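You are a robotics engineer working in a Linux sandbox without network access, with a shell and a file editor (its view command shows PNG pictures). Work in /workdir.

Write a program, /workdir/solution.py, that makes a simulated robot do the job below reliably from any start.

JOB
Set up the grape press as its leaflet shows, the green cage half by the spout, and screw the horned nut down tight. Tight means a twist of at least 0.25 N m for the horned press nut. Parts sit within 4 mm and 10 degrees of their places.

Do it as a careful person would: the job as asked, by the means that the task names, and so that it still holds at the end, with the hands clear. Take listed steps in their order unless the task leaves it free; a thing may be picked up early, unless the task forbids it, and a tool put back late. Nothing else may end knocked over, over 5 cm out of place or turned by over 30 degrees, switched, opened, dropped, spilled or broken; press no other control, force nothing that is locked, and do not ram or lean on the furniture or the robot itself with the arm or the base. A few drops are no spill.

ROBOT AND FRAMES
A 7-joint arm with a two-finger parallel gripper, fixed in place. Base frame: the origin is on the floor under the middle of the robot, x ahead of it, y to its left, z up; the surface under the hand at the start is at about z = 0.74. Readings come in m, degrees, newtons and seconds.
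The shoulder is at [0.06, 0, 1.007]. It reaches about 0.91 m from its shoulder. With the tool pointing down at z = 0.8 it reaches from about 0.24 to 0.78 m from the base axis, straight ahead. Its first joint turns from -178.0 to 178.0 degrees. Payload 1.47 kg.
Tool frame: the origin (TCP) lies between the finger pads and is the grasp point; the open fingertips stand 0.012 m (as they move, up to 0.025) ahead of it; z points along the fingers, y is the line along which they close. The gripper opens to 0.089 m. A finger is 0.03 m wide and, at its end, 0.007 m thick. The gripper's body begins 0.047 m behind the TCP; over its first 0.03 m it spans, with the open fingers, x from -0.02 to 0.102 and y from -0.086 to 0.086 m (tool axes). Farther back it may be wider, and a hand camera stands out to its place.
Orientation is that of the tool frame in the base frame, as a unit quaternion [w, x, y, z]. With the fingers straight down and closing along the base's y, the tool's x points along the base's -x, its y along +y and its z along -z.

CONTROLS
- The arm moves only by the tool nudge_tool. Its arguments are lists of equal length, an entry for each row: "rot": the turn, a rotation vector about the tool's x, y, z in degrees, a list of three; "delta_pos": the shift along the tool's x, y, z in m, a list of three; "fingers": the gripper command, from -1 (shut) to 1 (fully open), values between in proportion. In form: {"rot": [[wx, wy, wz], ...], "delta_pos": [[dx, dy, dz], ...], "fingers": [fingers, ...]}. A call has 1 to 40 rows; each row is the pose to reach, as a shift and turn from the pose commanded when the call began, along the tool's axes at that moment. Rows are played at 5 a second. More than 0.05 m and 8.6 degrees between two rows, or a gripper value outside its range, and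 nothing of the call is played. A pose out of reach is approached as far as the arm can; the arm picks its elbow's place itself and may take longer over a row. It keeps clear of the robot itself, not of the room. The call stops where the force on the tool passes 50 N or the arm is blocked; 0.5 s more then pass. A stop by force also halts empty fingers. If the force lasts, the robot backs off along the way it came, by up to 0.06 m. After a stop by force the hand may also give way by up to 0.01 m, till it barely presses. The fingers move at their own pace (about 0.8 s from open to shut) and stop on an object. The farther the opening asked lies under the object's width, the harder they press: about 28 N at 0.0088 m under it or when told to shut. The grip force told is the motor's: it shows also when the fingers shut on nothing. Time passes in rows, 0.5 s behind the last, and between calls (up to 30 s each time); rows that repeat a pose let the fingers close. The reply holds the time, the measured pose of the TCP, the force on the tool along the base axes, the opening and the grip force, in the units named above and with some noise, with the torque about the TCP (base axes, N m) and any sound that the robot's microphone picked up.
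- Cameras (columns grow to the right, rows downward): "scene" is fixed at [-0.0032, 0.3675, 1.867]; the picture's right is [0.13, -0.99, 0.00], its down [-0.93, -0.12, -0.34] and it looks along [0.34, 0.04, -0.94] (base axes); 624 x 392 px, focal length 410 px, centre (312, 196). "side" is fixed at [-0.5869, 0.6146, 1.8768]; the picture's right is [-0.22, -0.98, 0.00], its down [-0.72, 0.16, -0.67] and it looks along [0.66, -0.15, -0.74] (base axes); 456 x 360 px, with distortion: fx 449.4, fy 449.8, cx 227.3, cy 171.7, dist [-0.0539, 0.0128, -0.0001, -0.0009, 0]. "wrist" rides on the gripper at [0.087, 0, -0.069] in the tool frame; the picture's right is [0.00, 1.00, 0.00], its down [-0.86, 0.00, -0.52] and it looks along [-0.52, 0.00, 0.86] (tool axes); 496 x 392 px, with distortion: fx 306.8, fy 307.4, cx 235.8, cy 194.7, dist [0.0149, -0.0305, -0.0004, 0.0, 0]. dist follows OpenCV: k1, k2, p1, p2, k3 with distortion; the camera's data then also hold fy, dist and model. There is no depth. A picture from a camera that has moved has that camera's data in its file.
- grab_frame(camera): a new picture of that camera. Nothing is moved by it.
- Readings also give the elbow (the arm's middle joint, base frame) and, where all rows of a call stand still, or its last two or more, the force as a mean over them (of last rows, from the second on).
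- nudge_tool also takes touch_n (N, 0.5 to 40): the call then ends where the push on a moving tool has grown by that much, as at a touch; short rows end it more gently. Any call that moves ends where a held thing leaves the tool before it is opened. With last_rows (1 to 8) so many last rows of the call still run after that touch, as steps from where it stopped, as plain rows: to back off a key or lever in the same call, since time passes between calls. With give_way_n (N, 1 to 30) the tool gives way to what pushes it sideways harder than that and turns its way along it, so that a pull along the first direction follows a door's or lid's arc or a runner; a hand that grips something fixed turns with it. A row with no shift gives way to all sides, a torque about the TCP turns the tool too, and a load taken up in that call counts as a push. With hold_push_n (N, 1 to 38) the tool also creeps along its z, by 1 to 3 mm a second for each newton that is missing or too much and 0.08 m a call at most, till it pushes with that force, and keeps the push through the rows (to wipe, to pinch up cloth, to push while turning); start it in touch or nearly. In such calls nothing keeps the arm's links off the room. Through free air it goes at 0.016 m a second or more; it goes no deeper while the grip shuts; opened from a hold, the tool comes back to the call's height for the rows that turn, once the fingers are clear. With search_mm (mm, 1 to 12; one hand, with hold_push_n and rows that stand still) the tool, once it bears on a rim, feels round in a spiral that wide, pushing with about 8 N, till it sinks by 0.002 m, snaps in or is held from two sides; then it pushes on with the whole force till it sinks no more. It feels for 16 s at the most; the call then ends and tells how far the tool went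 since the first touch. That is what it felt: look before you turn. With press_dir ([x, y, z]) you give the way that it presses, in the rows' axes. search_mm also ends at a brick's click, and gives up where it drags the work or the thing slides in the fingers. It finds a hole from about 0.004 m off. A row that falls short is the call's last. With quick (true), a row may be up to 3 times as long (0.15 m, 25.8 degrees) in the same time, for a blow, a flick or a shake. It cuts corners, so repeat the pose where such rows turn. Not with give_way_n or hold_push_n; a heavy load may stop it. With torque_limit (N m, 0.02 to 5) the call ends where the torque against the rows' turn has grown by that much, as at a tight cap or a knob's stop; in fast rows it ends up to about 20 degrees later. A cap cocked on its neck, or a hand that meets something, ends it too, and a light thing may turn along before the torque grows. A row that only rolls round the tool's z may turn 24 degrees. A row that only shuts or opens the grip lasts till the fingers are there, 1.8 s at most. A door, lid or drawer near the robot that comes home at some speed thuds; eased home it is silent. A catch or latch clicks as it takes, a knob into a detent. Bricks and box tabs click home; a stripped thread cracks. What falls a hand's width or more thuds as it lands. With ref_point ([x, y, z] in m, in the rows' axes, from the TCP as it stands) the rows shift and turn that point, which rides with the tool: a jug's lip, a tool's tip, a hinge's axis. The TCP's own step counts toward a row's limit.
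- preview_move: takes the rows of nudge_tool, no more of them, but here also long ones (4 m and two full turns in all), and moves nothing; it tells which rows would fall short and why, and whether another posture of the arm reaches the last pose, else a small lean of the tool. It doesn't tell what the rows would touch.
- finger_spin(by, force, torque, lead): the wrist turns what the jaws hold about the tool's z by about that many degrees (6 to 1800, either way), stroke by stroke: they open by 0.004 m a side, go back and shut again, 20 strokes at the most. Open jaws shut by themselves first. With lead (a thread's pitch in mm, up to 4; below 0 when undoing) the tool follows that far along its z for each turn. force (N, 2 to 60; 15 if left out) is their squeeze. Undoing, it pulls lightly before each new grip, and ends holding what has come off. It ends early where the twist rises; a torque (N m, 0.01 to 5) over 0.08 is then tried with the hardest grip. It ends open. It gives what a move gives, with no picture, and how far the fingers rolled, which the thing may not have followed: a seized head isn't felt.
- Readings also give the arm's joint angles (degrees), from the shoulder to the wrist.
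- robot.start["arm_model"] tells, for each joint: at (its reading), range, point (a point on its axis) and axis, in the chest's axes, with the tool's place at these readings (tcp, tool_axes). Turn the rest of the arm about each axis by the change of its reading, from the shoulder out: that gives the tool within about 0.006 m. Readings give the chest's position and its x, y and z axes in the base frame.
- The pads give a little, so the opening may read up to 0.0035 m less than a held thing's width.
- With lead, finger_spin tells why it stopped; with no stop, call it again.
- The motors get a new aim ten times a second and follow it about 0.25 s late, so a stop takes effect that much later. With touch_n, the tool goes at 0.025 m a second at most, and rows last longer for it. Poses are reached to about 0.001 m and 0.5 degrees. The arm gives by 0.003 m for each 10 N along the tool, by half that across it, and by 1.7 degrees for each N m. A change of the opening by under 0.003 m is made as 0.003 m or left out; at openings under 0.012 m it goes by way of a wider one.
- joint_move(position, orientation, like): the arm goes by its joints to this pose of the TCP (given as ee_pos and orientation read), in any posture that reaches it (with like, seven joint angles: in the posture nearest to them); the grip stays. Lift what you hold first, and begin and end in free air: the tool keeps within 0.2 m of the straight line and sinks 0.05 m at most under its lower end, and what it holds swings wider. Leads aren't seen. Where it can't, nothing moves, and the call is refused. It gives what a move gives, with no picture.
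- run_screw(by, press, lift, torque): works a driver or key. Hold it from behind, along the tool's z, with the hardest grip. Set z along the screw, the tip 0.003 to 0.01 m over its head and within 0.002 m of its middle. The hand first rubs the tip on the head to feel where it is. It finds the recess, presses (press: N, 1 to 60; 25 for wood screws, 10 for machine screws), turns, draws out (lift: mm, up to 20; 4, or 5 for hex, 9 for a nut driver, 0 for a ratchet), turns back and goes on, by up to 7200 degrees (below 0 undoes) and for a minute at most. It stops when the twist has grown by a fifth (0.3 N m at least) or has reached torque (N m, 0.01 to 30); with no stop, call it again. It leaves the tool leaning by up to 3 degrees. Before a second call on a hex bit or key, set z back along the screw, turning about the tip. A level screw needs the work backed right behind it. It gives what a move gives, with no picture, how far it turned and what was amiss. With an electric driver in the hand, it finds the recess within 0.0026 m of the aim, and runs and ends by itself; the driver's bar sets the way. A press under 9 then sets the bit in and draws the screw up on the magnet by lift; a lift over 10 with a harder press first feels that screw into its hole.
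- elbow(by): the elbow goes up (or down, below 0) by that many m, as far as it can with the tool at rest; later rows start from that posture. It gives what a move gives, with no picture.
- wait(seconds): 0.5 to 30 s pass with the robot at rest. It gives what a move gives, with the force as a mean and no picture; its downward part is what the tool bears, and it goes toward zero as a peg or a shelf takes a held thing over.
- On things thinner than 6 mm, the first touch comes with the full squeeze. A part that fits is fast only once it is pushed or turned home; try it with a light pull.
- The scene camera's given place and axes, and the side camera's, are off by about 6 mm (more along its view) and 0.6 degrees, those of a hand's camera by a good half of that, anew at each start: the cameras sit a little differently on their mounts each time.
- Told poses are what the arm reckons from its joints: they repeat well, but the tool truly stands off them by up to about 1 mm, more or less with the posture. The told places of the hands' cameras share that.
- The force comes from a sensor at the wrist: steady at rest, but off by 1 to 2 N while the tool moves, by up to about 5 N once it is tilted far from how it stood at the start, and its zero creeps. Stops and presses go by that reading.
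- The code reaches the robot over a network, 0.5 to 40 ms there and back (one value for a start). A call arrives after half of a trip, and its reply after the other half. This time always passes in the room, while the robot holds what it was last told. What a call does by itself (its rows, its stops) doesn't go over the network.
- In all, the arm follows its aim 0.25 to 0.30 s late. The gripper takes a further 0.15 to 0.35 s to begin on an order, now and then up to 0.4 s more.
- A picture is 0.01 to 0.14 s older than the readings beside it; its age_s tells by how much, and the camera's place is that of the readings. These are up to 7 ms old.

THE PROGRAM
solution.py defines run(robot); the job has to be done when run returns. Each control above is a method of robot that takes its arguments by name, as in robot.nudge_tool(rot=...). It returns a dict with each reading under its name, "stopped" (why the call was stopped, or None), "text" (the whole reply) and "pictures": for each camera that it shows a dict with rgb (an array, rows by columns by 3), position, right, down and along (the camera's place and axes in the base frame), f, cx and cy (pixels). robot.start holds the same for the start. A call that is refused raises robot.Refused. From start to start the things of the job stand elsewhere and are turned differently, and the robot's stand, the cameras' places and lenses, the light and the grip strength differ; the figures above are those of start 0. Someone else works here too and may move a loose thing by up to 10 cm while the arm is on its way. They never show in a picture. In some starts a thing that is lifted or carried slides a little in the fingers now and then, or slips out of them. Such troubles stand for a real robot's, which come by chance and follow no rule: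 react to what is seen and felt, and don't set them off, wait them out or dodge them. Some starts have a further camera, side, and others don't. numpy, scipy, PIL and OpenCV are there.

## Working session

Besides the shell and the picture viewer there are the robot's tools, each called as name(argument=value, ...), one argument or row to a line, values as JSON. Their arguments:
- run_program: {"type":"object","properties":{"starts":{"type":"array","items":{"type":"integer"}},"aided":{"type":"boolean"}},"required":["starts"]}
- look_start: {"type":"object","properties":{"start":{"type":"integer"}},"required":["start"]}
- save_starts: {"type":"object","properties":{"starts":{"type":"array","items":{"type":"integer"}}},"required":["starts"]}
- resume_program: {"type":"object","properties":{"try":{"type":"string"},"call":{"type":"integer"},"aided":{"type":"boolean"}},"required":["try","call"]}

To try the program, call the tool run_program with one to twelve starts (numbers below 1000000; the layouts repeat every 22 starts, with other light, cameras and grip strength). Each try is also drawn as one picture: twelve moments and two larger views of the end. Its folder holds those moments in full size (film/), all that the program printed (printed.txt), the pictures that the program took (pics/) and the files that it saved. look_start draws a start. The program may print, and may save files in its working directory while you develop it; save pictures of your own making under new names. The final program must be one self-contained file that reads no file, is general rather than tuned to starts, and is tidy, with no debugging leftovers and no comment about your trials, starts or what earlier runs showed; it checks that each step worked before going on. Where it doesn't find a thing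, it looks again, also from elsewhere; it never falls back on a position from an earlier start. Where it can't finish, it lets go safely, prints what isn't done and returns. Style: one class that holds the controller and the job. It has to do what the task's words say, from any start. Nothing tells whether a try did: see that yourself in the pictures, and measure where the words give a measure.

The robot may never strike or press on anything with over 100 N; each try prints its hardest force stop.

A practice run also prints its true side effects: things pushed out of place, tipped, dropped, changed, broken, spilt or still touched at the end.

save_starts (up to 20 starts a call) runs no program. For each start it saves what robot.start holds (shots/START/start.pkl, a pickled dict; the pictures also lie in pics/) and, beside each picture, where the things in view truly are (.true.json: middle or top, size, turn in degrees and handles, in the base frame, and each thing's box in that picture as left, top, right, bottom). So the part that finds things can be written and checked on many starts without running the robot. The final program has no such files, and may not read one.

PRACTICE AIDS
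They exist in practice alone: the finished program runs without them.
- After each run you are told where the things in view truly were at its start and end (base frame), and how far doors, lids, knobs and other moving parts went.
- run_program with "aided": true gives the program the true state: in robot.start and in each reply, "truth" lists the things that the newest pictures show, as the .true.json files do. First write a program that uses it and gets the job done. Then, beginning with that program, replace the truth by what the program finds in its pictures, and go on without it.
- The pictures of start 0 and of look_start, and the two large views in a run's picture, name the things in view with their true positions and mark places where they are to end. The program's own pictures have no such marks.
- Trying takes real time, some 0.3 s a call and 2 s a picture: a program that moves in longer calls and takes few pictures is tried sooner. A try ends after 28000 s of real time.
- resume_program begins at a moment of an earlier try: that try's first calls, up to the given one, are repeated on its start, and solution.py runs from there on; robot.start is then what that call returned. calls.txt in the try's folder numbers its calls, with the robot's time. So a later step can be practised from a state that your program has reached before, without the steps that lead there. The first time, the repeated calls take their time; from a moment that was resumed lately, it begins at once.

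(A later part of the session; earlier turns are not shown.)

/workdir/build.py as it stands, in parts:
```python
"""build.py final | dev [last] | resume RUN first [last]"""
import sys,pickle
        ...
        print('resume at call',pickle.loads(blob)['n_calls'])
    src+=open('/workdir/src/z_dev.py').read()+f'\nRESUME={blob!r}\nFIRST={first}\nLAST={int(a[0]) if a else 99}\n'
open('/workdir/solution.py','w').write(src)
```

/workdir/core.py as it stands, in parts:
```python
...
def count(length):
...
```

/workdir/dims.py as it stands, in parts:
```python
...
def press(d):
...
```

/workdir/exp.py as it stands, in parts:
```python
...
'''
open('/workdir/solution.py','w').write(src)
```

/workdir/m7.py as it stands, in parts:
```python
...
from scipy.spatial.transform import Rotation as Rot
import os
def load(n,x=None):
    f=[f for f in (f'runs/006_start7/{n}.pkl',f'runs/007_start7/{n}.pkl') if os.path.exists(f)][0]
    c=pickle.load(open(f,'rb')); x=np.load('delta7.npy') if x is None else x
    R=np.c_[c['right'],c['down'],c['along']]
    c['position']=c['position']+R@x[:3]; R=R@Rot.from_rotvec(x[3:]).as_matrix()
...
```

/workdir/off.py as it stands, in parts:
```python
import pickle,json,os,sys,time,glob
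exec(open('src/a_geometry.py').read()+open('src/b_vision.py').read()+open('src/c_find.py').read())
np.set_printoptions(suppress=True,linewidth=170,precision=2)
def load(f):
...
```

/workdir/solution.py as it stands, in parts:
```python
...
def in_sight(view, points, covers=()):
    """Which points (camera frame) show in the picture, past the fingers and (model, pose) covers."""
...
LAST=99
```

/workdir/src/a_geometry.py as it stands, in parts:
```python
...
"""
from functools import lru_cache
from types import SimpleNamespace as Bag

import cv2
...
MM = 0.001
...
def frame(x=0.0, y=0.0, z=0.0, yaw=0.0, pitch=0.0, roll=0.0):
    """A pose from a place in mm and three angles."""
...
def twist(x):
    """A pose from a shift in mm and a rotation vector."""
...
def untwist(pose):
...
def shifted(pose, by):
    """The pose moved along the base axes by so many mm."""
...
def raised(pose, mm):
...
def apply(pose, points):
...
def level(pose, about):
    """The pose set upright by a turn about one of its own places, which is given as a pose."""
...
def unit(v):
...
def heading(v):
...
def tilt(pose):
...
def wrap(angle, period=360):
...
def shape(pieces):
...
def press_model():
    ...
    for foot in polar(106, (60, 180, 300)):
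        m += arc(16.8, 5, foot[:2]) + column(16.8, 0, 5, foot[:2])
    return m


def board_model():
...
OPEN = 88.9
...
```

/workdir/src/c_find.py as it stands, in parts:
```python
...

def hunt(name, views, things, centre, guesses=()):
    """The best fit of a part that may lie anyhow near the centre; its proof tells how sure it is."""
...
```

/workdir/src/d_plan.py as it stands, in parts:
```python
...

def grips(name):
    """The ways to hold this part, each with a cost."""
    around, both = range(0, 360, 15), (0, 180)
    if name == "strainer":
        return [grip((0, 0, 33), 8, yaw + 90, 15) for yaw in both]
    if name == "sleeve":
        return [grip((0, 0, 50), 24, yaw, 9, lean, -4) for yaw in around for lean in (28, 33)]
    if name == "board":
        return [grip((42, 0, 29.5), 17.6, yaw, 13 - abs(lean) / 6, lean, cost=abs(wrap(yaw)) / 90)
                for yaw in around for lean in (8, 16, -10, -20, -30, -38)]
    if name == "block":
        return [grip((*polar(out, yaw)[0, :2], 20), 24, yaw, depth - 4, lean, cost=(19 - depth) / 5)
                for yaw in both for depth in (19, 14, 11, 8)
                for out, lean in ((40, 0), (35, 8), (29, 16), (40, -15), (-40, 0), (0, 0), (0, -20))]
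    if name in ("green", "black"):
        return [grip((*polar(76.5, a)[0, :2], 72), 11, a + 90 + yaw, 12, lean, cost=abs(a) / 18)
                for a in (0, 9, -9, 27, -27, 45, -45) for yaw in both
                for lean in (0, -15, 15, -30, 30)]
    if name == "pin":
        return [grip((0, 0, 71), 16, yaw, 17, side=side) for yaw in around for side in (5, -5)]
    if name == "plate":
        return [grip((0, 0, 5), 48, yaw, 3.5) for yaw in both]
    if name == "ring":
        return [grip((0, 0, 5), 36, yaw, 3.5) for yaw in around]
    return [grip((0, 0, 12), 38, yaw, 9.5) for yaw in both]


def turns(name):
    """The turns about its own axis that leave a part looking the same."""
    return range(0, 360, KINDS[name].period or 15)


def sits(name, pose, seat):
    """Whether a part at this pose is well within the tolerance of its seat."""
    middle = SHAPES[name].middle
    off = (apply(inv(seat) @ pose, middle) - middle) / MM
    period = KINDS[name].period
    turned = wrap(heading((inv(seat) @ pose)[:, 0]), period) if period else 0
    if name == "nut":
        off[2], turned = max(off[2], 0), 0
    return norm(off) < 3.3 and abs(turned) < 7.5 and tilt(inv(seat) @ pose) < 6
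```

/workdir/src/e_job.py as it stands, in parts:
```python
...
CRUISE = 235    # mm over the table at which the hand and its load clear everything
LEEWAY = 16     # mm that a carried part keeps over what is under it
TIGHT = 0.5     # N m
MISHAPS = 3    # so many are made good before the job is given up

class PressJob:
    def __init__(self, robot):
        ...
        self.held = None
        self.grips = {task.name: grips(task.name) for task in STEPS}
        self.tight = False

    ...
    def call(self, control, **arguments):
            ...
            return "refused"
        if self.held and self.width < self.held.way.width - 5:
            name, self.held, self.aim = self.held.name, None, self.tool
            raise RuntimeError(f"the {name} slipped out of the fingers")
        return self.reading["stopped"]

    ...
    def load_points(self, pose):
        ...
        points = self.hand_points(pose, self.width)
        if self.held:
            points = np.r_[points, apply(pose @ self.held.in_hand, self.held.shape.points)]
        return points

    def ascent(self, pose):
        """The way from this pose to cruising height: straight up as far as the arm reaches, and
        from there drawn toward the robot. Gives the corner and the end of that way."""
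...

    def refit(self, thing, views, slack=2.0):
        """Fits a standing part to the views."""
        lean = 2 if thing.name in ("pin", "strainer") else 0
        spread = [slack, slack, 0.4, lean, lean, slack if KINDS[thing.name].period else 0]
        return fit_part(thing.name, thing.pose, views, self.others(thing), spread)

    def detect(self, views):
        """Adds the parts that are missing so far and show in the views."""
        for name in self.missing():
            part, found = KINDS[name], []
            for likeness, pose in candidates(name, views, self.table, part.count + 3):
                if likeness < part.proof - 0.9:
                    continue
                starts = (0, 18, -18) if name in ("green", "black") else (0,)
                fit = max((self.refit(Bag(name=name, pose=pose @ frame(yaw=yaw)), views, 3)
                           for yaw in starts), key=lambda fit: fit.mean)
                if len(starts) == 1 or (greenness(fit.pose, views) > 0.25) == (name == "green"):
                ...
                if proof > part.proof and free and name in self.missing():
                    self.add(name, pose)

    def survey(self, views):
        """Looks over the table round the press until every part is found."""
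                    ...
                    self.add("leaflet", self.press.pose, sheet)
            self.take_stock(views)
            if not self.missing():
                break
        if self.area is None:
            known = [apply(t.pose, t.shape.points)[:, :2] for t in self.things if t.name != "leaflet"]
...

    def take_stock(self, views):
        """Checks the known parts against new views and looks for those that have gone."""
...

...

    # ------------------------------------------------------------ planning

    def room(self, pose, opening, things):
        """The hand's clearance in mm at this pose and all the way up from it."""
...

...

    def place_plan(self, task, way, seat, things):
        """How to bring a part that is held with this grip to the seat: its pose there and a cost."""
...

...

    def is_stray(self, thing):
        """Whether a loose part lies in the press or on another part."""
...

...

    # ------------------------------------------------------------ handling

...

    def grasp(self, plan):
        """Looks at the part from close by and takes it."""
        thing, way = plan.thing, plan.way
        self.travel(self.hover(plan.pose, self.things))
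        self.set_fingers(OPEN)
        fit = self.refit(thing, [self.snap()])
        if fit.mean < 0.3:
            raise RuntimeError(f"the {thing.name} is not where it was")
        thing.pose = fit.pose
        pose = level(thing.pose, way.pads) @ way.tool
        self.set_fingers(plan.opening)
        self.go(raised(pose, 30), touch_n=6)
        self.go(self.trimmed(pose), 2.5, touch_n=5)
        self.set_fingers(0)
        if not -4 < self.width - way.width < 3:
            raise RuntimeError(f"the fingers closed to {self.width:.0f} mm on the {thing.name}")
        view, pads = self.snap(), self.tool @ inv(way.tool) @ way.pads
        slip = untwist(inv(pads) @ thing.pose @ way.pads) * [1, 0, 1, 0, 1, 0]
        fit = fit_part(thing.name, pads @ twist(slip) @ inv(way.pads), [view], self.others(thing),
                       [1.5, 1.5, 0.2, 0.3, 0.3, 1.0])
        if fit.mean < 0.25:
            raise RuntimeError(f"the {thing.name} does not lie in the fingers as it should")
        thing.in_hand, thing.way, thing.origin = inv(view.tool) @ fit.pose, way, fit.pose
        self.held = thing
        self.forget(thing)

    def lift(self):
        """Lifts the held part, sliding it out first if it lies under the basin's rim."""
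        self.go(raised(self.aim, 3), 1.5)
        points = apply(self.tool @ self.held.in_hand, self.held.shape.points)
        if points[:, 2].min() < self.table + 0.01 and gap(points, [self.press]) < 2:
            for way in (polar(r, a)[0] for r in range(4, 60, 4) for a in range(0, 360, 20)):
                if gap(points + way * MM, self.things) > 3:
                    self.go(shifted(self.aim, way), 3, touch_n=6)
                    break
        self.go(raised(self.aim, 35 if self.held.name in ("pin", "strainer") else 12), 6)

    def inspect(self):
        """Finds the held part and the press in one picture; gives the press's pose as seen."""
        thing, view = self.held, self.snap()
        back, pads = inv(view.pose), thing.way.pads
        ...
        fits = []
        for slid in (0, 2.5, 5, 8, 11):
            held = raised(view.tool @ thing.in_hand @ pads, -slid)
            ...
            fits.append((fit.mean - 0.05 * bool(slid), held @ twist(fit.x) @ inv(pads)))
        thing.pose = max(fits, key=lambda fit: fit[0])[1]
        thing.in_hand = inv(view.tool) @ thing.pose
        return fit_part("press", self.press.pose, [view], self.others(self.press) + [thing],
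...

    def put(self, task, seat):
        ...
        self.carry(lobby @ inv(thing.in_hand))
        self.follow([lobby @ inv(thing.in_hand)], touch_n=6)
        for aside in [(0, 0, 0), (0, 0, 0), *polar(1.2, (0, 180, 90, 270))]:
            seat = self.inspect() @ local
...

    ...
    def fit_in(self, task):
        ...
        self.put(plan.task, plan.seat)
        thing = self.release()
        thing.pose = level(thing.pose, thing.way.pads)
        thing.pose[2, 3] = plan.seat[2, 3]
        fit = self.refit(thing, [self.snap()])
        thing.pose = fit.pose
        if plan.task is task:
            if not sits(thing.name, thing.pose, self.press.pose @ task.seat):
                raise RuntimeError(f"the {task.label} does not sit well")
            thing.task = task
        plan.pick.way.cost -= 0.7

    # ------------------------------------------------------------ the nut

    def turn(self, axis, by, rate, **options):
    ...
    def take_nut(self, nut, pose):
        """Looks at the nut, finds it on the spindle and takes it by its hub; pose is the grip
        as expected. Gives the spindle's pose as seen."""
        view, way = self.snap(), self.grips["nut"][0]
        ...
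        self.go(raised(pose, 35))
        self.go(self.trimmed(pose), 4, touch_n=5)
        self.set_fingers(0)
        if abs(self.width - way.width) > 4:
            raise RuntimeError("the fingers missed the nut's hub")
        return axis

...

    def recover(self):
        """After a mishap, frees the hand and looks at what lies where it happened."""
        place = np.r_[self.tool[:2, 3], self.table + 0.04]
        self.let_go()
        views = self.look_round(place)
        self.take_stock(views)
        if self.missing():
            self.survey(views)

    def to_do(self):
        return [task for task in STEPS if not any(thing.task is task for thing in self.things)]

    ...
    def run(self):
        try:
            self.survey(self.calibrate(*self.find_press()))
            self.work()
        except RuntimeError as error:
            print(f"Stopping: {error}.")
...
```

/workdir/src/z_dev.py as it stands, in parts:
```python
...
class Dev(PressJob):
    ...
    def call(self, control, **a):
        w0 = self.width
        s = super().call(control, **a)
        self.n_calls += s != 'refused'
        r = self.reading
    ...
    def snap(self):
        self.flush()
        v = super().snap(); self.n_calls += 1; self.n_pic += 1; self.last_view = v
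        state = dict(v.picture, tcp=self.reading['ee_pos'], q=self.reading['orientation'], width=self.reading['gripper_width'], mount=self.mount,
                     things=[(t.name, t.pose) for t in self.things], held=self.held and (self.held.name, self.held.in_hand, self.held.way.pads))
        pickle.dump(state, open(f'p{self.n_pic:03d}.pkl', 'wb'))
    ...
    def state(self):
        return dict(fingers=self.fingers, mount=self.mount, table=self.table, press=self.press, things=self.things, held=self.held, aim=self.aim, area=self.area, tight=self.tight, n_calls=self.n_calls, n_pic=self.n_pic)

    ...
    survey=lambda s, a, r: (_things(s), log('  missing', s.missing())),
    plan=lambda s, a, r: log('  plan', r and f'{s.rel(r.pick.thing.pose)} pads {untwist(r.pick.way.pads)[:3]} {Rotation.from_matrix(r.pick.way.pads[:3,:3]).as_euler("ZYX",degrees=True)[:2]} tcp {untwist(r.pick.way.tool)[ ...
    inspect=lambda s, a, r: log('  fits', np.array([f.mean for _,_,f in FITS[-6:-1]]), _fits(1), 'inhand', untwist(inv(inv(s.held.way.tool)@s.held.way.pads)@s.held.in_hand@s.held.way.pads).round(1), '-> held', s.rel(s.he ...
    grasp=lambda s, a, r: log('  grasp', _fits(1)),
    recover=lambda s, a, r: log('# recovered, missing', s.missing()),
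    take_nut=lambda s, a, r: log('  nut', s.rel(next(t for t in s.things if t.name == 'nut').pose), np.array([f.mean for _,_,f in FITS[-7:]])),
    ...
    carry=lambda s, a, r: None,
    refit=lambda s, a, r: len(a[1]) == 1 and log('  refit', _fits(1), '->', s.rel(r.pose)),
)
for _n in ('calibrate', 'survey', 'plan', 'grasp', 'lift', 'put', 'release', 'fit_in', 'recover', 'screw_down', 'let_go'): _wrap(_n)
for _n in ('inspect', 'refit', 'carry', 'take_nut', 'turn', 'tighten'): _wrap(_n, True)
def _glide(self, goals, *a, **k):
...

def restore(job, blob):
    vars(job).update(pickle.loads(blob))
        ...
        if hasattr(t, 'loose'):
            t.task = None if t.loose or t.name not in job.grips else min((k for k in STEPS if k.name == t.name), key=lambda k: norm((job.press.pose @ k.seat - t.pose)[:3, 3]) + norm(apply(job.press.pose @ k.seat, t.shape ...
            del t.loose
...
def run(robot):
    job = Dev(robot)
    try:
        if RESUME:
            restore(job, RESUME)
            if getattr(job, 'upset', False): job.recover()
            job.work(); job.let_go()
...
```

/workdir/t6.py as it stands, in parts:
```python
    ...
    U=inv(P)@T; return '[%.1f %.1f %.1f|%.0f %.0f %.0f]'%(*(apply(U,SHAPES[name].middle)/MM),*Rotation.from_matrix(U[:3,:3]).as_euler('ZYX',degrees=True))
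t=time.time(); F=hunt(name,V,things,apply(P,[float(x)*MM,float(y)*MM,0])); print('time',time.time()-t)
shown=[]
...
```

```bash
cd /workdir; python3 - <<'EOF'
def sub(f,a,b):
    s=open(f).read(); assert s.count(a)==1,(f,a,s.count(a)); open(f,'w').write(s.replace(a,b))
a='src/a_geometry.py'; c='src/c_find.py'; d='src/d_plan.py'; e='src/e_job.py'
sub(a,'''        m += arc(16.8, 5, foot[:2]) + column(16.8, 0, 5, foot[:2])
''','''        m += arc(16.8, 5, foot[:2]) + column(16.8, 0, 5, foot[:2])
    for stud in polar(87.5, (40, 140, 220, 320)):
        m += column(3.5, FLOOR, FLOOR + 8, stud[:2])
''')
sub(a,'from functools import lru_cache\n','from functools import lru_cache\nfrom itertools import islice\n')
s=open(c).read(); i=s.index('def hunt(')
open(c,'w').write(s[:i]+'''def standard(name, pose):
    """Of the poses in which a part looks the same, the one most upright; if it is round and
    does not stand, with its y level."""
    middle = frame(*SHAPES[name].middle / MM)
    rolls = dict(block=(0, 90, 180, 270), ring=(0, 180), sleeve=(0, 180)).get(name, (0,))
    pose = min((pose @ middle @ frame(roll=roll) @ inv(middle) for roll in rolls), key=tilt)
    if name == "strainer" and pose[2, 0] > 0:
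        return pose @ frame(yaw=180)
    return pose if KINDS[name].period else pose @ frame(yaw=heading(-pose[2]))


def hunt(name, views, things, centre, guesses):
    """The best fit of a part that may lie anyhow near the centre; its proof tells how sure it is."""
    model, fits = SHAPES[name], []
    fields = [strange_edges(view, things, 0.8) for view in views]
    core = np.vstack([(body.points + body.middle) / 2 for body in model.bodies])
    for pose in [*guesses, *resting_poses(name, views, things, centre)]:
        for spread, reaches in (([5, 5, 3, 5, 5, 8], (7, 5, 3)), ([2] * 3 + [4] * 3, (3, 2, 2))):
            fit = fit_part(name, pose, views, things, spread, reaches)
            pose = fit.pose = standard(name, fit.pose)
        in_view = fit.count.sum() / (0.45 * len(model.edges) * len(views))
        fit.proof = agreement(name, pose[:3, :3], apply(pose, [model.middle]), views, fields)[0]
        fit.proof += (fit.mean - 0.25) * min(1, in_view) ** 0.5
        buried = np.mean([gap(point[None], things, 0, overhangs=True) < -1 for point in apply(pose, core[::5])])
        fit.proof -= max(0, buried - 0.2)
        fits.append(fit)
    return sorted(fits, key=lambda fit: -fit.proof)
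''')
sub('t6.py',"float(y)*MM,0]))","float(y)*MM,0]),[])")

s=open(d).read()
i=s.index('def grips(name):'); k=s.index('def turns(')
s=s[:i]+'''def grips(name):
    """The ways to hold this part with which it can be seated, each with a cost."""
    around, both = range(0, 360, 15), (0, 180)
    slants = [(0, lean, 1) for lean in (-40, -47, -54)]
    if name == "strainer":
        return ([grip((0, 0, 33), 8, yaw + 90, 15) for yaw in both]
                + [grip((-2.5, 0, 31), 34, yaw, 3.5, lean, -12, 4) for yaw, lean, _ in slants])
    if name == "sleeve":
        return [grip((0, 0, 50), 24, yaw, 9, lean, -4) for yaw in around for lean in (28, 33)]
    if name == "board":
        return [grip((42, 0, 29.5), 17.6, yaw, 13 - abs(lean) / 6, lean, cost=abs(wrap(yaw)) / 90)
                for yaw in around for lean in (8, 16, -10, -20, -30, -38)]
    if name == "block":
        return [grip((*polar(out, yaw)[0, :2], 20), 24, yaw, depth - 4, lean, cost=(19 - depth) / 5)
                for yaw in both for depth in (19, 14, 11, 8)
                for out, lean in ((40, 0), (35, 8), (29, 16), (40, -15), (-40, 0), (0, 0), (0, -20))]
    if name in ("green", "black"):
        return [grip((*polar(76.5, a)[0, :2], 72), 11, a + 90 + yaw, 12, lean, cost=abs(a) / 18)
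                for a in (0, 9, -9, 27, -27, 45, -45) for yaw in both
                for lean in (0, -15, 15, -30, 30)]
    if name == "pin":
        return ([grip((0, 0, 71), 16, yaw, 17, side=side) for yaw in around for side in (5, -5)]
                + [grip((0, 0, 71), 16, 180, 4.5, lean, -11, 4) for lean in (40, 47, 54)])
    if name == "plate":
        return [grip((0, 0, 5), 48, yaw, 3.5) for yaw in both]
    if name == "ring":
        return [grip((0, 0, 5), 36, yaw, 3.5) for yaw in around]
    return [grip((0, 0, 12), 38, yaw, 9.5) for yaw in both]


def rough_grips(name):
    """Ways to hold a part from any side, good enough to move it from where it lies badly."""
    around = range(0, 180, 30)
    pinches = dict(
        strainer=[((-2.5, 0, 31), 34, 0), ((0, 0, 33), 8, 90)],
        sleeve=[((0, 0, z), 24, 0) for z in (10, 30, 50)],
        board=[((42, 0, 29.5), 17.6, yaw) for yaw in around],
        block=[((x, 0, 13), 24, 0) for x in (0, -22, 22, -42, 42)],
        pin=[((0, 0, 71), 16, 0), ((0, 0, 55), 13, 0), ((0, 0, 30), 6, 0)],
        plate=[((x, 0, 5), 48, 0) for x in (0, -30, 30)],
        ring=[((0, 0, 5), 36, yaw) for yaw in around],
        nut=[((0, 0, 12), 38, 0)],
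    ).get(name) or [((*polar(76.5, a)[0, :2], z), 11, a + 90) for a in range(-81, 82, 18) for z in (10, 72)]
    middle = SHAPES[name].middle / MM
    ways = []
    for point, width, yaw in pinches:
        for flip, lean in ((flip, lean) for flip in (0, 180) for lean in range(-180, 180, 15)):
            for depth, side in ((11, 0), (6, 0), (3.5, 0), (4.5, 11), (4.5, -11)):
                ways.append(grip(point, width, yaw + flip, depth, lean, side))
                ways[-1].cost = 10 / depth + abs(side) / 20 + norm(point - middle) / 30
    return ways


def set_downs(name, way):
    """Orientations in which a part that is held with this grip may be left on the table, the
    best first. From the steep ones a flat part falls upright."""
    axis = unit(np.cross((0, 0, 1), way.tool[:3, 2]) + way.tool[:3, 1] * 1e-3)
    angles = dict(pin=(86,), strainer=(85,), sleeve=(0, 90), black=(0, 20), green=(0, 20))
    return [twist(np.r_[0, 0, 0, axis * angle]) for angle in angles.get(name, (0, 25, 45, 65))]


'''+s[k:]
s=s.replace('''    slants = [(0, lean, 1) for lean in (-40, -47, -54)]
''','').replace('[grip((-2.5, 0, 31), 34, yaw, 3.5, lean, -12, 4) for yaw, lean, _ in slants]','[grip((-2.5, 0, 31), 34, 180, 3.5, lean, -12, 4) for lean in (40, 47, 54)]')
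open(d,'w').write(s)

s=open(e).read()
def between(a,b,new):
    global s
    i=s.index(a); k=s.index(b,i); s=s[:i]+new+s[k:]
def rep(a,b):
    global s
    assert s.count(a)==1,(a,s.count(a)); s=s.replace(a,b)
rep('LEEWAY = 16 ','LEEWAY = 21 ')
rep('MISHAPS = 3 ','MISHAPS = 8 ')
rep('''        self.grips = {task.name: grips(task.name) for task in STEPS}
''','''        self.focus = None       # where the part in work was last known to be
        self.grips = {name: grips(name) for name in RESTS}
        self.rough_grips = {name: rough_grips(name) for name in RESTS}
''')
rep('''        if self.held and self.width < self.held.way.width - 5:
            name, self.held, self.aim = self.held.name, None, self.tool
            raise RuntimeError(f"the {name} slipped out of the fingers")
''','''        if self.held:
            self.focus = apply(self.tool @ self.held.in_hand, self.held.shape.middle)
            if self.width < self.held.way.width - 5 or "left the tool" in str(self.reading["stopped"]):
                name, self.held, self.aim = self.held.name, None, self.tool
                raise RuntimeError(f"the {name} slipped out of the fingers")
''')
between('    def refit(self','    def detect(self','''    def refit(self, thing, views, slack=2.0):
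        """Fits a part to the views, leaving it at rest on what it lies on."""
        upright = tilt(thing.pose) < 8
        lean = 2 if upright and thing.name in ("pin", "strainer") else 0
        spread = [slack, slack, 0.4, lean, lean, slack if KINDS[thing.name].period or not upright else 0]
        return fit_part(thing.name, thing.pose, views, self.others(thing), spread)

    def settled(self, name, pose):
        """The pose set exactly on the table, if the part stands there."""
        foot = self.table + KINDS[name].foot * MM
        if tilt(pose) < 4 and abs(pose[2, 3] - foot) < 3.5 * MM:
            pose = level(pose, frame(*SHAPES[name].middle / MM))
            pose[2, 3] = foot
        return pose

''')
rep('''                    self.add(name, pose)

    def survey''','''                    self.add(name, self.settled(name, pose))

    def survey''')
rep('''            self.take_stock(views)
            if not self.missing():
                break
''','''            self.review(views)
            self.detect(views)
            if not self.missing():
                break
        for x, y in first if self.missing() else ():
            self.search(views, apply(self.press.pose, (x * MM, y * MM, 0)))
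''')
between('    def take_stock(self','    # ------------------------------------------------------------ planning','''    def review(self, views):
        """Checks the loose parts against new views and forgets those that have gone."""
        for thing in self.loose():
            fit = self.refit(thing, views)
            if fit.count.sum() > 30:
                thing.pose = self.settled(thing.name, np.r_[fit.pose[:2], thing.pose[2:3], fit.pose[3:]])
                if fit.mean < 0.4:
                    self.forget(thing)

    def search(self, views, place):
        """Hunts round the place for the missing parts, however they may lie."""
        place = np.r_[place[:2], self.table]
        views = [view for view in views if in_sight(view, apply(inv(view.pose), [place]))[0]]
        views = sorted(views, key=lambda view: -unit(place - view.pose[:3, 3]) @ view.pose[:3, 2])[:5]
        for name in self.missing() if len(views) > 1 else ():
            while name in self.missing() and name in RESTS:
                seats = [self.press.pose @ task.seat for task in self.to_do() if task.name == name]
                fit = hunt(name, views, self.things, place, seats[:1])[0]
                if fit.proof < 0.45:
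                    break
                self.add(name, self.settled(name, fit.pose))

    def check_seated(self, views):
        """Finds the seated parts again that the views do not show in their places."""
        for thing in [thing for thing in self.things if thing.task]:
            fit = self.refit(thing, views)
            if fit.mean < 0.45 and fit.count.sum() > 0.5 * len(thing.shape.edges):
                place = np.r_[thing.pose[:2, 3], self.table]
                best = hunt(thing.name, views, self.others(thing), place, [thing.pose])[0]
                fit = best if best.proof > 0.45 else fit
            if fit.mean > 0.45 and fit.count.sum() > 0.5 * len(thing.shape.edges):
                if not sits(thing.name, fit.pose, self.press.pose @ thing.task.seat, 1.15):
                    thing.pose, thing.task = fit.pose, None

    def look_round(self, place):
        """Views of one place from several sides."""
        views = []
        for turn, lean in ((0, -31), (80, -5), (-80, -5), (0, -55), (0, -5), (50, -20), (-50, -20), (0, -45)):
            if len(views) < 4:
                views += self.look_at(place, 0.33, turn, (lean, lean - 10))
        return views

    def loose(self):
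        return [thing for thing in self.things if thing.name in RESTS and not thing.task]

''')
between('    def room(self','    def place_plan(self','''    def room(self, pose, opening, things, approach=None):
        """The hand's clearance in mm at this pose and all the way up from it; with an approach,
        on the way to that place beside it and up from there."""
        points = self.hand_points(pose, opening)
        if points[:, 2].min() < self.table + 0.8 * MM:
            return -1.0
        if approach is None:
            return gap(points, things, 6.0)
        clear = gap(points + approach * MM, things, 6.0)
        for share in (0, 0.3, 0.6):
            clear = gap(points + approach * MM * share, things, clear, overhangs=True) if clear > 0 else clear
        return clear

    def pick_plan(self, thing, way):
        """How to take the thing with this grip: the tool's pose, the opening, the approach if it
        is not from straight above, and a cost."""
        pose, others = thing.pose @ way.tool, self.others(thing)
        if pose[2, 2] > -0.55 or abs(pose[2, 1]) > 0.6 or self.room(pose, way.width + 5, []) < 0:
            return None
        points = self.hand_points(pose, way.width + 5)
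        if gap(points, [*others, thing], 1, overhangs=True) < 0.5:
            return None
        if posture(self.arm, pose) is None or posture(self.arm, raised(pose, 95)) is None:
            return None
        sideways = unit(np.cross(pose[:3, 1], (0, 0, 1)))
        for approach in (None, -35 * pose[:3, 2], *(sideways * mm for mm in (20, -20, 40, -40))):
            options = []
            for play in (7, 4.5, 2.5):
                clear = min(self.room(pose, way.width + 2 * play, others, approach),
                            self.room(pose, way.width, others, approach))
                if self.room(pose, way.width + 2 * play, [thing], approach) > 0:
                    options.append((min(clear, play), play))
                if clear >= play:
                    break
            clear, play = max(options, default=(0, 0))
            if clear >= 0.5:
                cost = way.cost + 6 / clear + 6 * abs(pose[2, 1]) + 2 * (approach is not None)
                return Bag(thing=thing, way=way, pose=pose, opening=way.width + 2 * play,
                           approach=approach, cost=cost)
        return None

''')
between('    def is_stray(self','    # ------------------------------------------------------------ handling','''    def strays(self):
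        """The loose parts that lie in the press or on other things, the highest first."""
        found = []
        for thing in self.loose():
            middle = apply(thing.pose, thing.shape.middle)
            racked = KINDS[thing.name].foot and tilt(thing.pose) < 10 and thing.pose[2, 3] < self.table + 0.025
            points = apply(thing.pose, thing.shape.points)
            under = points[points[:, 2] < middle[2]] - (0, 0, 3 * MM)
            if not racked and gap(under, self.others(thing), 0, overhangs=True) < -1:
                found.append((middle[2], thing))
        return [thing for _, thing in sorted(found, key=lambda item: -item[0])]

    def plan(self, task):
        """The next move toward this task. Parts that lie in the way are cleared first."""
        parts, strays = [thing for thing in self.loose() if thing.name == task.name], self.strays()
        if len(strays) > 1 or strays and strays[0].name != task.name:
            return self.detour(strays[:1])
        if not parts:
            raise RuntimeError(f"the {task.label} was not found")
        things = self.others(strays[0]) if strays else self.things
        return self.direct(task, strays or parts, things) or self.detour(strays or parts, task, things)

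    def direct(self, task, parts, things):
        """The cheapest way to take one of these parts straight to the seat, if there is one."""
        seat, best = self.press.pose @ task.seat, None
        for way in sorted(self.grips[task.name], key=lambda way: way.cost):
            if best and way.cost + 2.3 >= best.cost:
                break
            place = self.place_plan(task, way, seat, things)
            for pick in filter(None, (self.pick_plan(part, way) for part in parts if place)):
                cost = pick.cost + place.cost + norm(pick.pose[:3, 3] - seat[:3, 3]) * 4 * (len(parts) > 1)
                if not best or cost < best.cost:
                    best = Bag(pick=pick, task=task, seat=place.pose, cost=cost)
        return best

    def detour(self, parts, task=None, things=None):
        """A way to move one of these parts to a free spot on the table; with a task, to one
        from which it can go on to its seat."""
        name = parts[0].name
        ways = self.grips[name] + self.rough_grips[name]
        picks = [pick for pick in (self.pick_plan(part, way) for part in parts for way in ways) if pick]
        picks.sort(key=lambda pick: pick.cost + 2 * pick.pose[2, 2])
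        ends = [way for way in sorted(self.grips[name], key=lambda way: way.cost)
                if task and self.place_plan(task, way, self.press.pose @ task.seat, things)]
        options = [(rank, pick, turn) for pick in picks[:40]
                   for rank, turn in enumerate(set_downs(name, pick.way))
                   if (turn @ pick.way.tool)[2, 2] < -0.55]
        for rank, pick, turn in sorted(options, key=lambda option: option[0]):
            onward = [way for way in ends if (turn @ way.tool)[2, 2] < -0.55][:3]
            if tilt(turn) > 1 and not KINDS[name].foot:
                onward = []
            self.forget(pick.thing)
            for pose in islice(self.free_spots(pick.thing, turn), 60):
                there = Bag(name=name, pose=pose, shape=pick.thing.shape)
                plans = (self.pick_plan(there, way) for way in [pick.way] + onward)
                good = (plan and plan.approach is None for plan in plans)
                if next(good) and (not onward or any(good)):
                    self.things.append(pick.thing)
                    return Bag(pick=pick, task=step(name, name), seat=pose)
            self.things.append(pick.thing)
        raise RuntimeError(f"no way was found to take the {name}")

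    def free_spots(self, thing, turn):
        """Poses on the table with room round the part when it is turned like this; those that
        are near and in easy reach come first."""
        points, middle = apply(turn, thing.shape.points), apply(turn, thing.shape.middle)
        rest = frame(*-middle[:2] / MM, -points[:, 2].min() / MM) @ turn
        spots = [self.press.pose @ frame(x, y) for x in range(-120, 241, 30) for y in range(-420, 421, 30)]
        room = [gap(spot[None, :3, 3], self.things, 90) for spot in spots]
        costs = [abs(norm((spot[:3, 3] - self.arm.points[0])[:2]) - 0.5) - 3 * clear * MM
                 + 0.7 * norm((spot - thing.pose)[:2, 3]) for spot, clear in zip(spots, room)]
        for k in np.argsort(costs):
            for yaw in range(0, 360, 30) if room[k] > 30 else ():
                pose = spots[k] @ frame(yaw=yaw) @ rest
                points = apply(pose, thing.shape.points)
                inside = (points[:, :2] @ self.area[:, :2].T + self.area[:, 2]).max() < 0
                if inside and gap(points, self.things) > 15:
                    yield pose

''')
between('    def grasp(self','    def inspect(self','''    def grasp(self, plan):
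        """Looks at the part from close by and takes it."""
        thing, way = plan.thing, plan.way
        approach = (0, 0, 0) if plan.approach is None else plan.approach
        self.focus = apply(thing.pose, thing.shape.middle)
        self.travel(self.hover(shifted(plan.pose, approach * np.array([1, 1, 0])), self.things))
        self.set_fingers(OPEN)
        fit = self.refit(thing, [self.snap()])
        if fit.mean < 0.3 and fit.count.sum() > 15:
            raise RuntimeError(f"the {thing.name} is not where it was")
        thing.pose = fit.pose
        pose = (level(thing.pose, way.pads) if tilt(thing.pose) < 4 else thing.pose) @ way.tool
        pose[2, 3] += max(0, self.table + 0.5 * MM - self.hand_points(pose, way.width)[:, 2].min())
        self.set_fingers(plan.opening)
        self.go(raised(shifted(pose, approach), 30), touch_n=6)
        if plan.approach is not None:
            self.go(self.trimmed(shifted(pose, approach)), 2.5, touch_n=5)
        self.go(self.trimmed(pose), 2.5, touch_n=5)
        self.set_fingers(0)
        if not -4 < self.width - way.width < 3:
            raise RuntimeError(f"the fingers closed to {self.width:.0f} mm on the {thing.name}")
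        view, pads = self.snap(), self.tool @ inv(way.tool) @ way.pads
        slip = untwist(inv(pads) @ thing.pose @ way.pads) * [1, 0, 1, 0, 1, 0]
        fit = fit_part(thing.name, pads @ twist(slip) @ inv(way.pads), [view], self.others(thing),
                       [1.5, 1.5, 0.2, 0.3, 0.3, 1.0])
        if fit.mean < 0.25 and fit.count.sum() > 15:
            raise RuntimeError(f"the {thing.name} does not lie in the fingers as it should")
        thing.in_hand, thing.way, thing.origin = inv(view.tool) @ fit.pose, way, fit.pose
        self.held = thing
        self.forget(thing)

    def lift(self):
        """Lifts the held part, sliding it out first if it lies under the basin's rim."""
        self.go(raised(self.aim, 3), 1.5)
        points = self.load_points(self.tool)
        if points[:, 2].min() < self.table + 0.01 and gap(points, [self.press]) < 2:
            for way in (polar(r, a)[0] for r in range(4, 80, 4) for a in range(0, 360, 20)):
                there = points + way * MM
                if gap(there, [self.press], 4) > 3 and gap(there, self.things, 1) > 0:
                    self.go(shifted(self.aim, way), 3, touch_n=6)
                    break
        self.go(raised(self.aim, 35 if KINDS[self.held.name].foot else 12), 6)

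''')
rep('for slid in (0, 2.5, 5, 8, 11):','for slid in np.arange(0, 21, 2.5):')
rep('''        thing.pose = max(fits, key=lambda fit: fit[0])[1]
''','''        support, thing.pose = max(fits, key=lambda fit: fit[0])
        if support < 0.2 and fit.count.sum() > 15:
            raise RuntimeError(f"the {thing.name} does not show in the fingers as it should")
''')
rep('''        self.follow([lobby @ inv(thing.in_hand)], touch_n=6)
        for aside''','''        if (self.tool @ thing.in_hand - lobby)[2, 3] > 20 * MM:
            self.inspect()
            self.follow([lobby @ inv(thing.in_hand)], touch_n=6)
        for aside''')
between('        thing = self.release()\n        thing.pose = level','        plan.pick.way.cost -= 0.7','''        thing = self.release()
        if tilt(plan.seat) < 1:
            thing.pose = level(thing.pose, thing.way.pads)
            thing.pose[2, 3] = plan.seat[2, 3]
        fit = self.refit(thing, [self.snap()])
        if fit.mean < 0.33:
            raise RuntimeError(f"the {thing.name} did not stay as it was put")
        thing.pose = standard(thing.name, fit.pose) if tilt(fit.pose) > 8 else self.settled(thing.name, fit.pose)
        if plan.task is task:
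            if not sits(thing.name, thing.pose, self.press.pose @ task.seat):
                raise RuntimeError(f"the {task.label} does not sit well")
            thing.task = task
''')
rep('''            raise RuntimeError("the fingers missed the nut's hub")
        return axis''','''            raise RuntimeError("the fingers missed the nut's hub")
        return pivot''')
rep('''        self.go(self.trimmed(pose), 4, touch_n=5)
''','''        self.go(self.trimmed(pose), 4, touch_n=5)
        pivot = self.trimmed(axis)
''')
rep("Gives the spindle's pose as seen.\"\"\"","Gives the axis to turn the commanded pose about.\"\"\"")
between('    def recover(self','    def to_do(self','''    def recover(self):
        """After a mishap, frees the hand and finds out how things lie where it happened."""
        self.let_go()
        views = self.look_round(np.r_[self.focus[:2], self.table + 0.04])
        self.review(views)
        self.search(views, self.focus)
        self.check_seated(views)
        if self.missing():
            self.survey(views)

''')
rep('''            self.survey(self.calibrate(*self.find_press()))
''','''            self.survey(self.calibrate(*self.find_press()))
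            self.focus = self.press.pose[:3, 3]
''')
open(e,'w').write(s)
sub(d,'def sits(name, pose, seat):','def sits(name, pose, seat, leniency=1.0):')
sub(d,'return norm(off) < 3.3 and abs(turned) < 7.5 and tilt(inv(seat) @ pose) < 6','return max(norm(off) / 3.3, abs(turned) / 7.5, tilt(inv(seat) @ pose) / 6) < leniency')

z='src/z_dev.py'; s=open(z).read()
rep("tight=self.tight,","tight=self.tight, focus=self.focus,")
rep("        s = super().call(control, **a)\n        self.n_calls += s != 'refused'","        self.n_calls += 1\n        s = super().call(control, **a)\n        self.n_calls -= s == 'refused'")
rep("np.array([f.mean for _,_,f in FITS[-6:-1]])","max(f.mean for _,_,f in FITS[-10:-1]).__round__(2)")
rep("log('  fits', ","log('  fits', '[', ")
rep(".__round__(2), _fits(1)",".__round__(2), ']', _fits(1)")
rep("f'{s.rel(r.pick.thing.pose)} pads","f'{r.pick.thing.name} {s.rel(r.pick.thing.pose)} lean {180-tilt(r.pick.pose):.0f} app {r.pick.approach} pads")
rep("    recover=lambda","    check_seated=lambda s, a, r: log('  to do', len(s.to_do())),\n    recover=lambda")
rep("'turn', 'tighten')","'turn', 'tighten', 'check_seated')")
rep("refit=lambda s, a, r: len(a[1]) == 1 and log(","refit=lambda s, a, r: (len(a[1]) == 1 or getattr(a[0], 'task', None) and r.mean < 0.55) and log(")
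rep("def restore(job, blob):","""_hunt = hunt
def hunt(name, views, things, centre, guesses):
    F = _hunt(name, views, things, centre, guesses); m = SHAPES[name].middle
    second = next((f for f in F if norm(apply(f.pose, m) - apply(F[0].pose, m)) > .012), F[-1])
    log(f'# hunt {name} {F[0].proof:.2f} ({F[0].mean:.2f}; next {second.proof:.2f}) at', JOB.rel(F[0].pose), 'pics', JOB.n_pic, 'centre', (apply(inv(JOB.press.pose), centre) / MM)[:2].round())
    FITS.append(([(v, SHAPES[name], []) for v in views], [inv(v.pose) @ F[0].pose for v in views], F[0]))
    return F
CHAOS = {}
def _play(self, poses, **o):
    k = STEPS.index(self.to_do()[0]) if self.held and self.to_do() else None
    if getattr(self, 'carrying', 0) and k in CHAOS:
        n = max(1, int(len(poses) * CHAOS.pop(k)))
        keep = self.fingers
        rows = np.array([untwist(inv(self.aim) @ p) for p in poses[:n + 3]])
        f = [-1.0] * n + [float(2 * min(OPEN, self.width + 8) / OPEN - 1)] * 3
        name = self.held.name; self.focus = apply(poses[n - 1] @ self.held.in_hand, self.held.shape.middle)
        log('# DROP', name, JOB.rel(poses[n - 1] @ self.held.in_hand)); self.held = None
        self.call('nudge_tool', rot=rows[:, 3:].tolist(), delta_pos=(rows[:, :3] * MM).tolist(), fingers=f[:len(rows)])
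        self.aim = self.tool; self.fingers = min(OPEN, self.width)
        raise RuntimeError(f'dropped {name}')
    return PressJob.play(self, poses, **o)
Dev.play = _play
_carry = Dev.carry
def carry(self, goal):
    self.carrying = 1
    try: return _carry(self, goal)
    finally: self.carrying = 0
Dev.carry = carry

def restore(job, blob):
    job.focus = None""")
rep("    job = Dev(robot)\n    try:","    global JOB\n    JOB = job = Dev(robot)\n    try:")
rep("            if getattr(job, 'upset'","            if job.focus is None: job.focus = job.aim[:3, 3]\n            if getattr(job, 'upset'")
s=s.replace("k = STEPS.index(self.to_do()[0])","k = next(k for k, t in enumerate(STEPS) if t is self.to_do()[0])")
open(z,'w').write(s)
s=open('build.py').read().replace("open('/workdir/solution.py'","    import os\n    if os.environ.get('CHAOS'): src+='CHAOS='+os.environ['CHAOS']+'\\nMISHAPS=len(CHAOS)+5\\n'\nopen('/workdir/solution.py'")
open('build.py','w').write(s)
s=open('exp.py').read().replace("    job = Dev(robot)","    global JOB\n    JOB = job = Dev(robot)"); open('exp.py','w').write(s)
EOF
cat > t4.py <<'EOF'
import pickle,sys,os,time
os.chdir('/tmp')
src=''.join(open(f'/workdir/src/{n}.py').read() for n in ('a_geometry','b_vision','c_find','d_plan','e_job','z_dev'))
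exec(src); LAST=99
def log(*a): print(*a)
class R: pass
def job(run,k):
    global JOB
    r=R(); r.start=pickle.load(open(f'/workdir/shots/{int(run.split("start")[1])%22}/start.pkl','rb'))
    JOB=j=Dev(r); restore(j,open(f'/workdir/runs/{run}/state{k}.pk','rb').read())
    return j
def pics(run,a,b):
    V=[]
    for k in range(a,b+1):
        d=pickle.load(open(f'/workdir/runs/{run}/p{k:03d}.pkl','rb')); v=make_view(d,d['tcp'],d['width']/MM); v.pose=v.tool@d['mount']; V.append(v)
    return V
EOF
cat > t8.py <<'EOF'
exec(open('/workdir/t4.py').read())
for run,k in (('027_start8',15),('027_start5',15),('027_start7',15),('027_start3',14)):
    j=job(run,k)
    for t in j.loose(): t.pose=j.settled(t.name,t.pose)
    j.plan(STEPS[k])
j=job('027_start2','c87'); j.held=None
j.search(pics('027_start2',22,24),j.aim[:3,3]); p=j.plan(STEPS[1])
j=job('027_start4',12)
t=[t for t in j.things if t.name=='pin']; j.forget(t[1])
for yaw in (0,90,180,270):
    t[0].pose=j.press.pose@frame(60,170,3,yaw,86); p=j.plan(STEPS[12])
j=job('027_start4',0)
t=[t for t in j.things if t.name=='strainer']
for yaw in (0,90,180,270):
    t[0].pose=j.press.pose@frame(190,-20,1.55,yaw,85); p=j.plan(STEPS[0])
EOF
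python3 t8.py 2>&1 | grep -v "^> " | cut -c1-220
```

```text
! plan: no way was found to take the ring
Traceback (most recent call last):
  File "/workdir/t8.py", line 5, in <module>
    j.plan(STEPS[k])
    ~~~~~~^^^^^^^^^^
  File "<string>", line 1782, in outer
  File "<string>", line 1364, in plan
  File "<string>", line 1404, in detour
RuntimeError: no way was found to take the ring
```

```bash
cd /workdir; wc -l src/[a-e]*.py; cat > t9.py <<'EOF'
exec(open('/workdir/t4.py').read())
j=job('027_start8',15)
t=[t for t in j.loose() if t.name=='ring'][0]; print(j.rel(t.pose))
out=[]
for w in j.rough_grips['ring']:
    pose=t.pose@w.tool
    if pose[2,2]>-0.55 or j.room(pose,41,[])<0: continue
    pts=j.hand_points(pose,41)
    out.append((round(gap(pts,j.others(t),6,True),1),round(gap(pts,[t],6,True),1),j.rel(pose),posture(j.arm,pose) is not None,j.pick_plan(t,w) is not None))
print(len(out))
for o in sorted(out,reverse=True)[:10]: print(o)
EOF
python3 t9.py
```

```text
  389 src/a_geometry.py
  133 src/b_vision.py
  255 src/c_find.py
  116 src/d_plan.py
  811 src/e_job.py
 1704 total
[102.2 -79.0 0.1|135.0 0.0 0.0]
36
(np.float64(0.8), np.float64(2.8), '[109.9 -86.7 25.0|-45.0 0.0 180.0]', True, False)
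(np.float64(-0.1), np.float64(2.8), '[105.0 -89.6 25.0|-75.0 0.0 180.0]', True, False)
(np.float64(-1.3), np.float64(2.8), '[112.8 -81.8 25.0|-15.0 0.0 180.0]', True, False)
(np.float64(-2.2), np.float64(2.8), '[112.8 -76.1 25.0|15.0 0.0 180.0]', False, False)
(np.float64(-2.3), np.float64(2.8), '[102.2 -79.0 26.0|-75.0 0.0 180.0]', True, False)
(np.float64(-2.4), np.float64(2.9), '[91.5 -76.1 25.0|-15.0 0.0 180.0]', True, False)
(np.float64(-2.9), np.float64(2.8), '[102.2 -79.0 26.0|-15.0 0.0 180.0]', True, False)
(np.float64(-3.0), np.float64(2.9), '[112.8 -76.1 25.0|-165.0 0.0 180.0]', True, False)
(np.float64(-3.1), np.float64(2.9), '[99.3 -89.6 25.0|75.0 0.0 180.0]', True, False)
(np.float64(-3.4), np.float64(2.9), '[94.4 -71.2 25.0|-45.0 0.0 180.0]', True, False)
```

```bash
cd /workdir; python3 - <<'EOF'
import re
e='src/e_job.py'; s=open(e).read()
s=s.replace('''{name: grips(name) for name in RESTS}''','lru_cache(None)(grips)    # kept, so that their costs can follow how they fare').replace('{name: rough_grips(name) for name in RESTS}','lru_cache(None)(rough_grips)')
s=re.sub(r'self\.(grips|rough_grips)\[([^\]]*)\]',r'self.\1(\2)',s)
open(e,'w').write(s)
d='src/d_plan.py'; s=open(d).read()
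s=s.replace("for depth, side in ((11, 0), (6, 0), (3.5, 0), (4.5, 11), (4.5, -11)):","for depth, side in ((depth, side) for depth in (11, 7, 4.2, 1.8) for side in (0, 11, -11)):")
s=s.replace("10 / depth + abs(side) / 20","12 / (depth + 2) + abs(side) / 20")
open(d,'w').write(s)
z='src/z_dev.py'; s=open(z).read().replace("not in job.grips","not in RESTS"); open(z,'w').write(s)
EOF
python3 t8.py 2>&1 | grep -v "^> " | cut -c1-220
```

```text
<string>:1785: UserWarning: Gimbal lock detected. Setting third angle to zero since it is not possible to uniquely determine all angles.
/workdir/t8.py:11: UserWarning: Gimbal lock detected. Setting third angle to zero since it is not possible to uniquely determine all angles.
  t[0].pose=j.press.pose@frame(60,170,3,yaw,86); p=j.plan(STEPS[12])
  plan ring [102.2 -79.0 0.0|135.0 0.0 0.0] lean 30 app [-17.5    0.    30.31] pads [0. 0. 5.] [  0. -30.] tcp 30.0 open 50 cost -1.0 seat [120.0 -180.0 0.0|0.0 0.0 0.0]
  (plan took 17.0s cpu)
  plan ring [93.7 -81.5 0.0|135.0 0.0 0.0] lean 30 app [-17.5    0.    30.31] pads [0. 0. 5.] [  0. -30.] tcp 30.0 open 50 cost -1.0 seat [150.0 -150.0 0.0|0.0 0.0 0.0]
  (plan took 17.2s cpu)
  plan ring [114.1 -73.0 0.0|179.9 0.0 0.0] lean 0 app None pads [0. 0. 5.] [150.   0.] tcp 27.6 open 50 cost -1.0 seat [30.0 -210.0 0.0|0.0 0.0 0.0]
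  (plan took 18.4s cpu)
  plan plate [186.4 -209.0 0.0|-98.8 0.0 0.0] lean 0 app None pads [0. 0. 5.] [180.   0.] tcp 24.5 open 62 cost 4.2 seat [0.0 0.0 122.2|90.0 0.0 0.0]
# hunt sleeve 0.86 (0.65; next 0.47) at [77.5 -47.4 49.3|135.3 89.9 -0.0] pics 21 centre [16. 17.]
  plan sleeve [77.5 -47.4 49.3|135.3 89.9 -0.0] lean 15 app None pads [ 0.  0. 30.] [-0. 75.] tcp 36.0 open 38 cost -1.0 seat [60.0 -150.0 12.0|-0.0 90.0 0.0]
  (plan took 10.9s cpu)
  plan pin [60.0 170.0 3.0|-0.0 86.0 -0.0] lean 4 app None pads [ 0.  0. 55.] [ 0. 90.] tcp 55.0 open 27 cost -1.0 seat [21.6 210.1 3.1|0.0 86.0 0.0]
  (plan took 17.6s cpu)
  plan pin [60.0 170.0 3.0|90.0 86.0 -0.0] lean 46 app None pads [ 0.  0. 71.] [180.  40.] tcp 79.7 open 30 cost 7.5 seat [0.0 96.0 54.6|-60.0 0.0 0.0]
  (plan took 6.8s cpu)
  plan pin [60.0 170.0 3.0|-180.0 86.0 0.0] lean 4 app None pads [ 0.  0. 55.] [180. -90.] tcp 55.0 open 27 cost -1.0 seat [21.6 210.1 3.1|0.0 86.0 0.0]
  (plan took 16.3s cpu)
  plan pin [60.0 170.0 3.0|-90.0 86.0 -0.0] lean 4 app None pads [ 0.  0. 30.] [ 0. 90.] tcp 30.0 open 20 cost -1.0 seat [21.6 210.1 3.1|0.0 86.0 0.0]
  (plan took 15.9s cpu)
! plan: no way was found to take the pin
Traceback (most recent call last):
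  File "/workdir/t8.py", line 15, in <module>
    t[0].pose=j.press.pose@frame(190,-20,1.55,yaw,85); p=j.plan(STEPS[0])
                                                         ~~~~~~^^^^^^^^^^
  File "<string>", line 1782, in outer
  File "<string>", line 1360, in plan
  File "<string>", line 1404, in detour
RuntimeError: no way was found to take the pin
```

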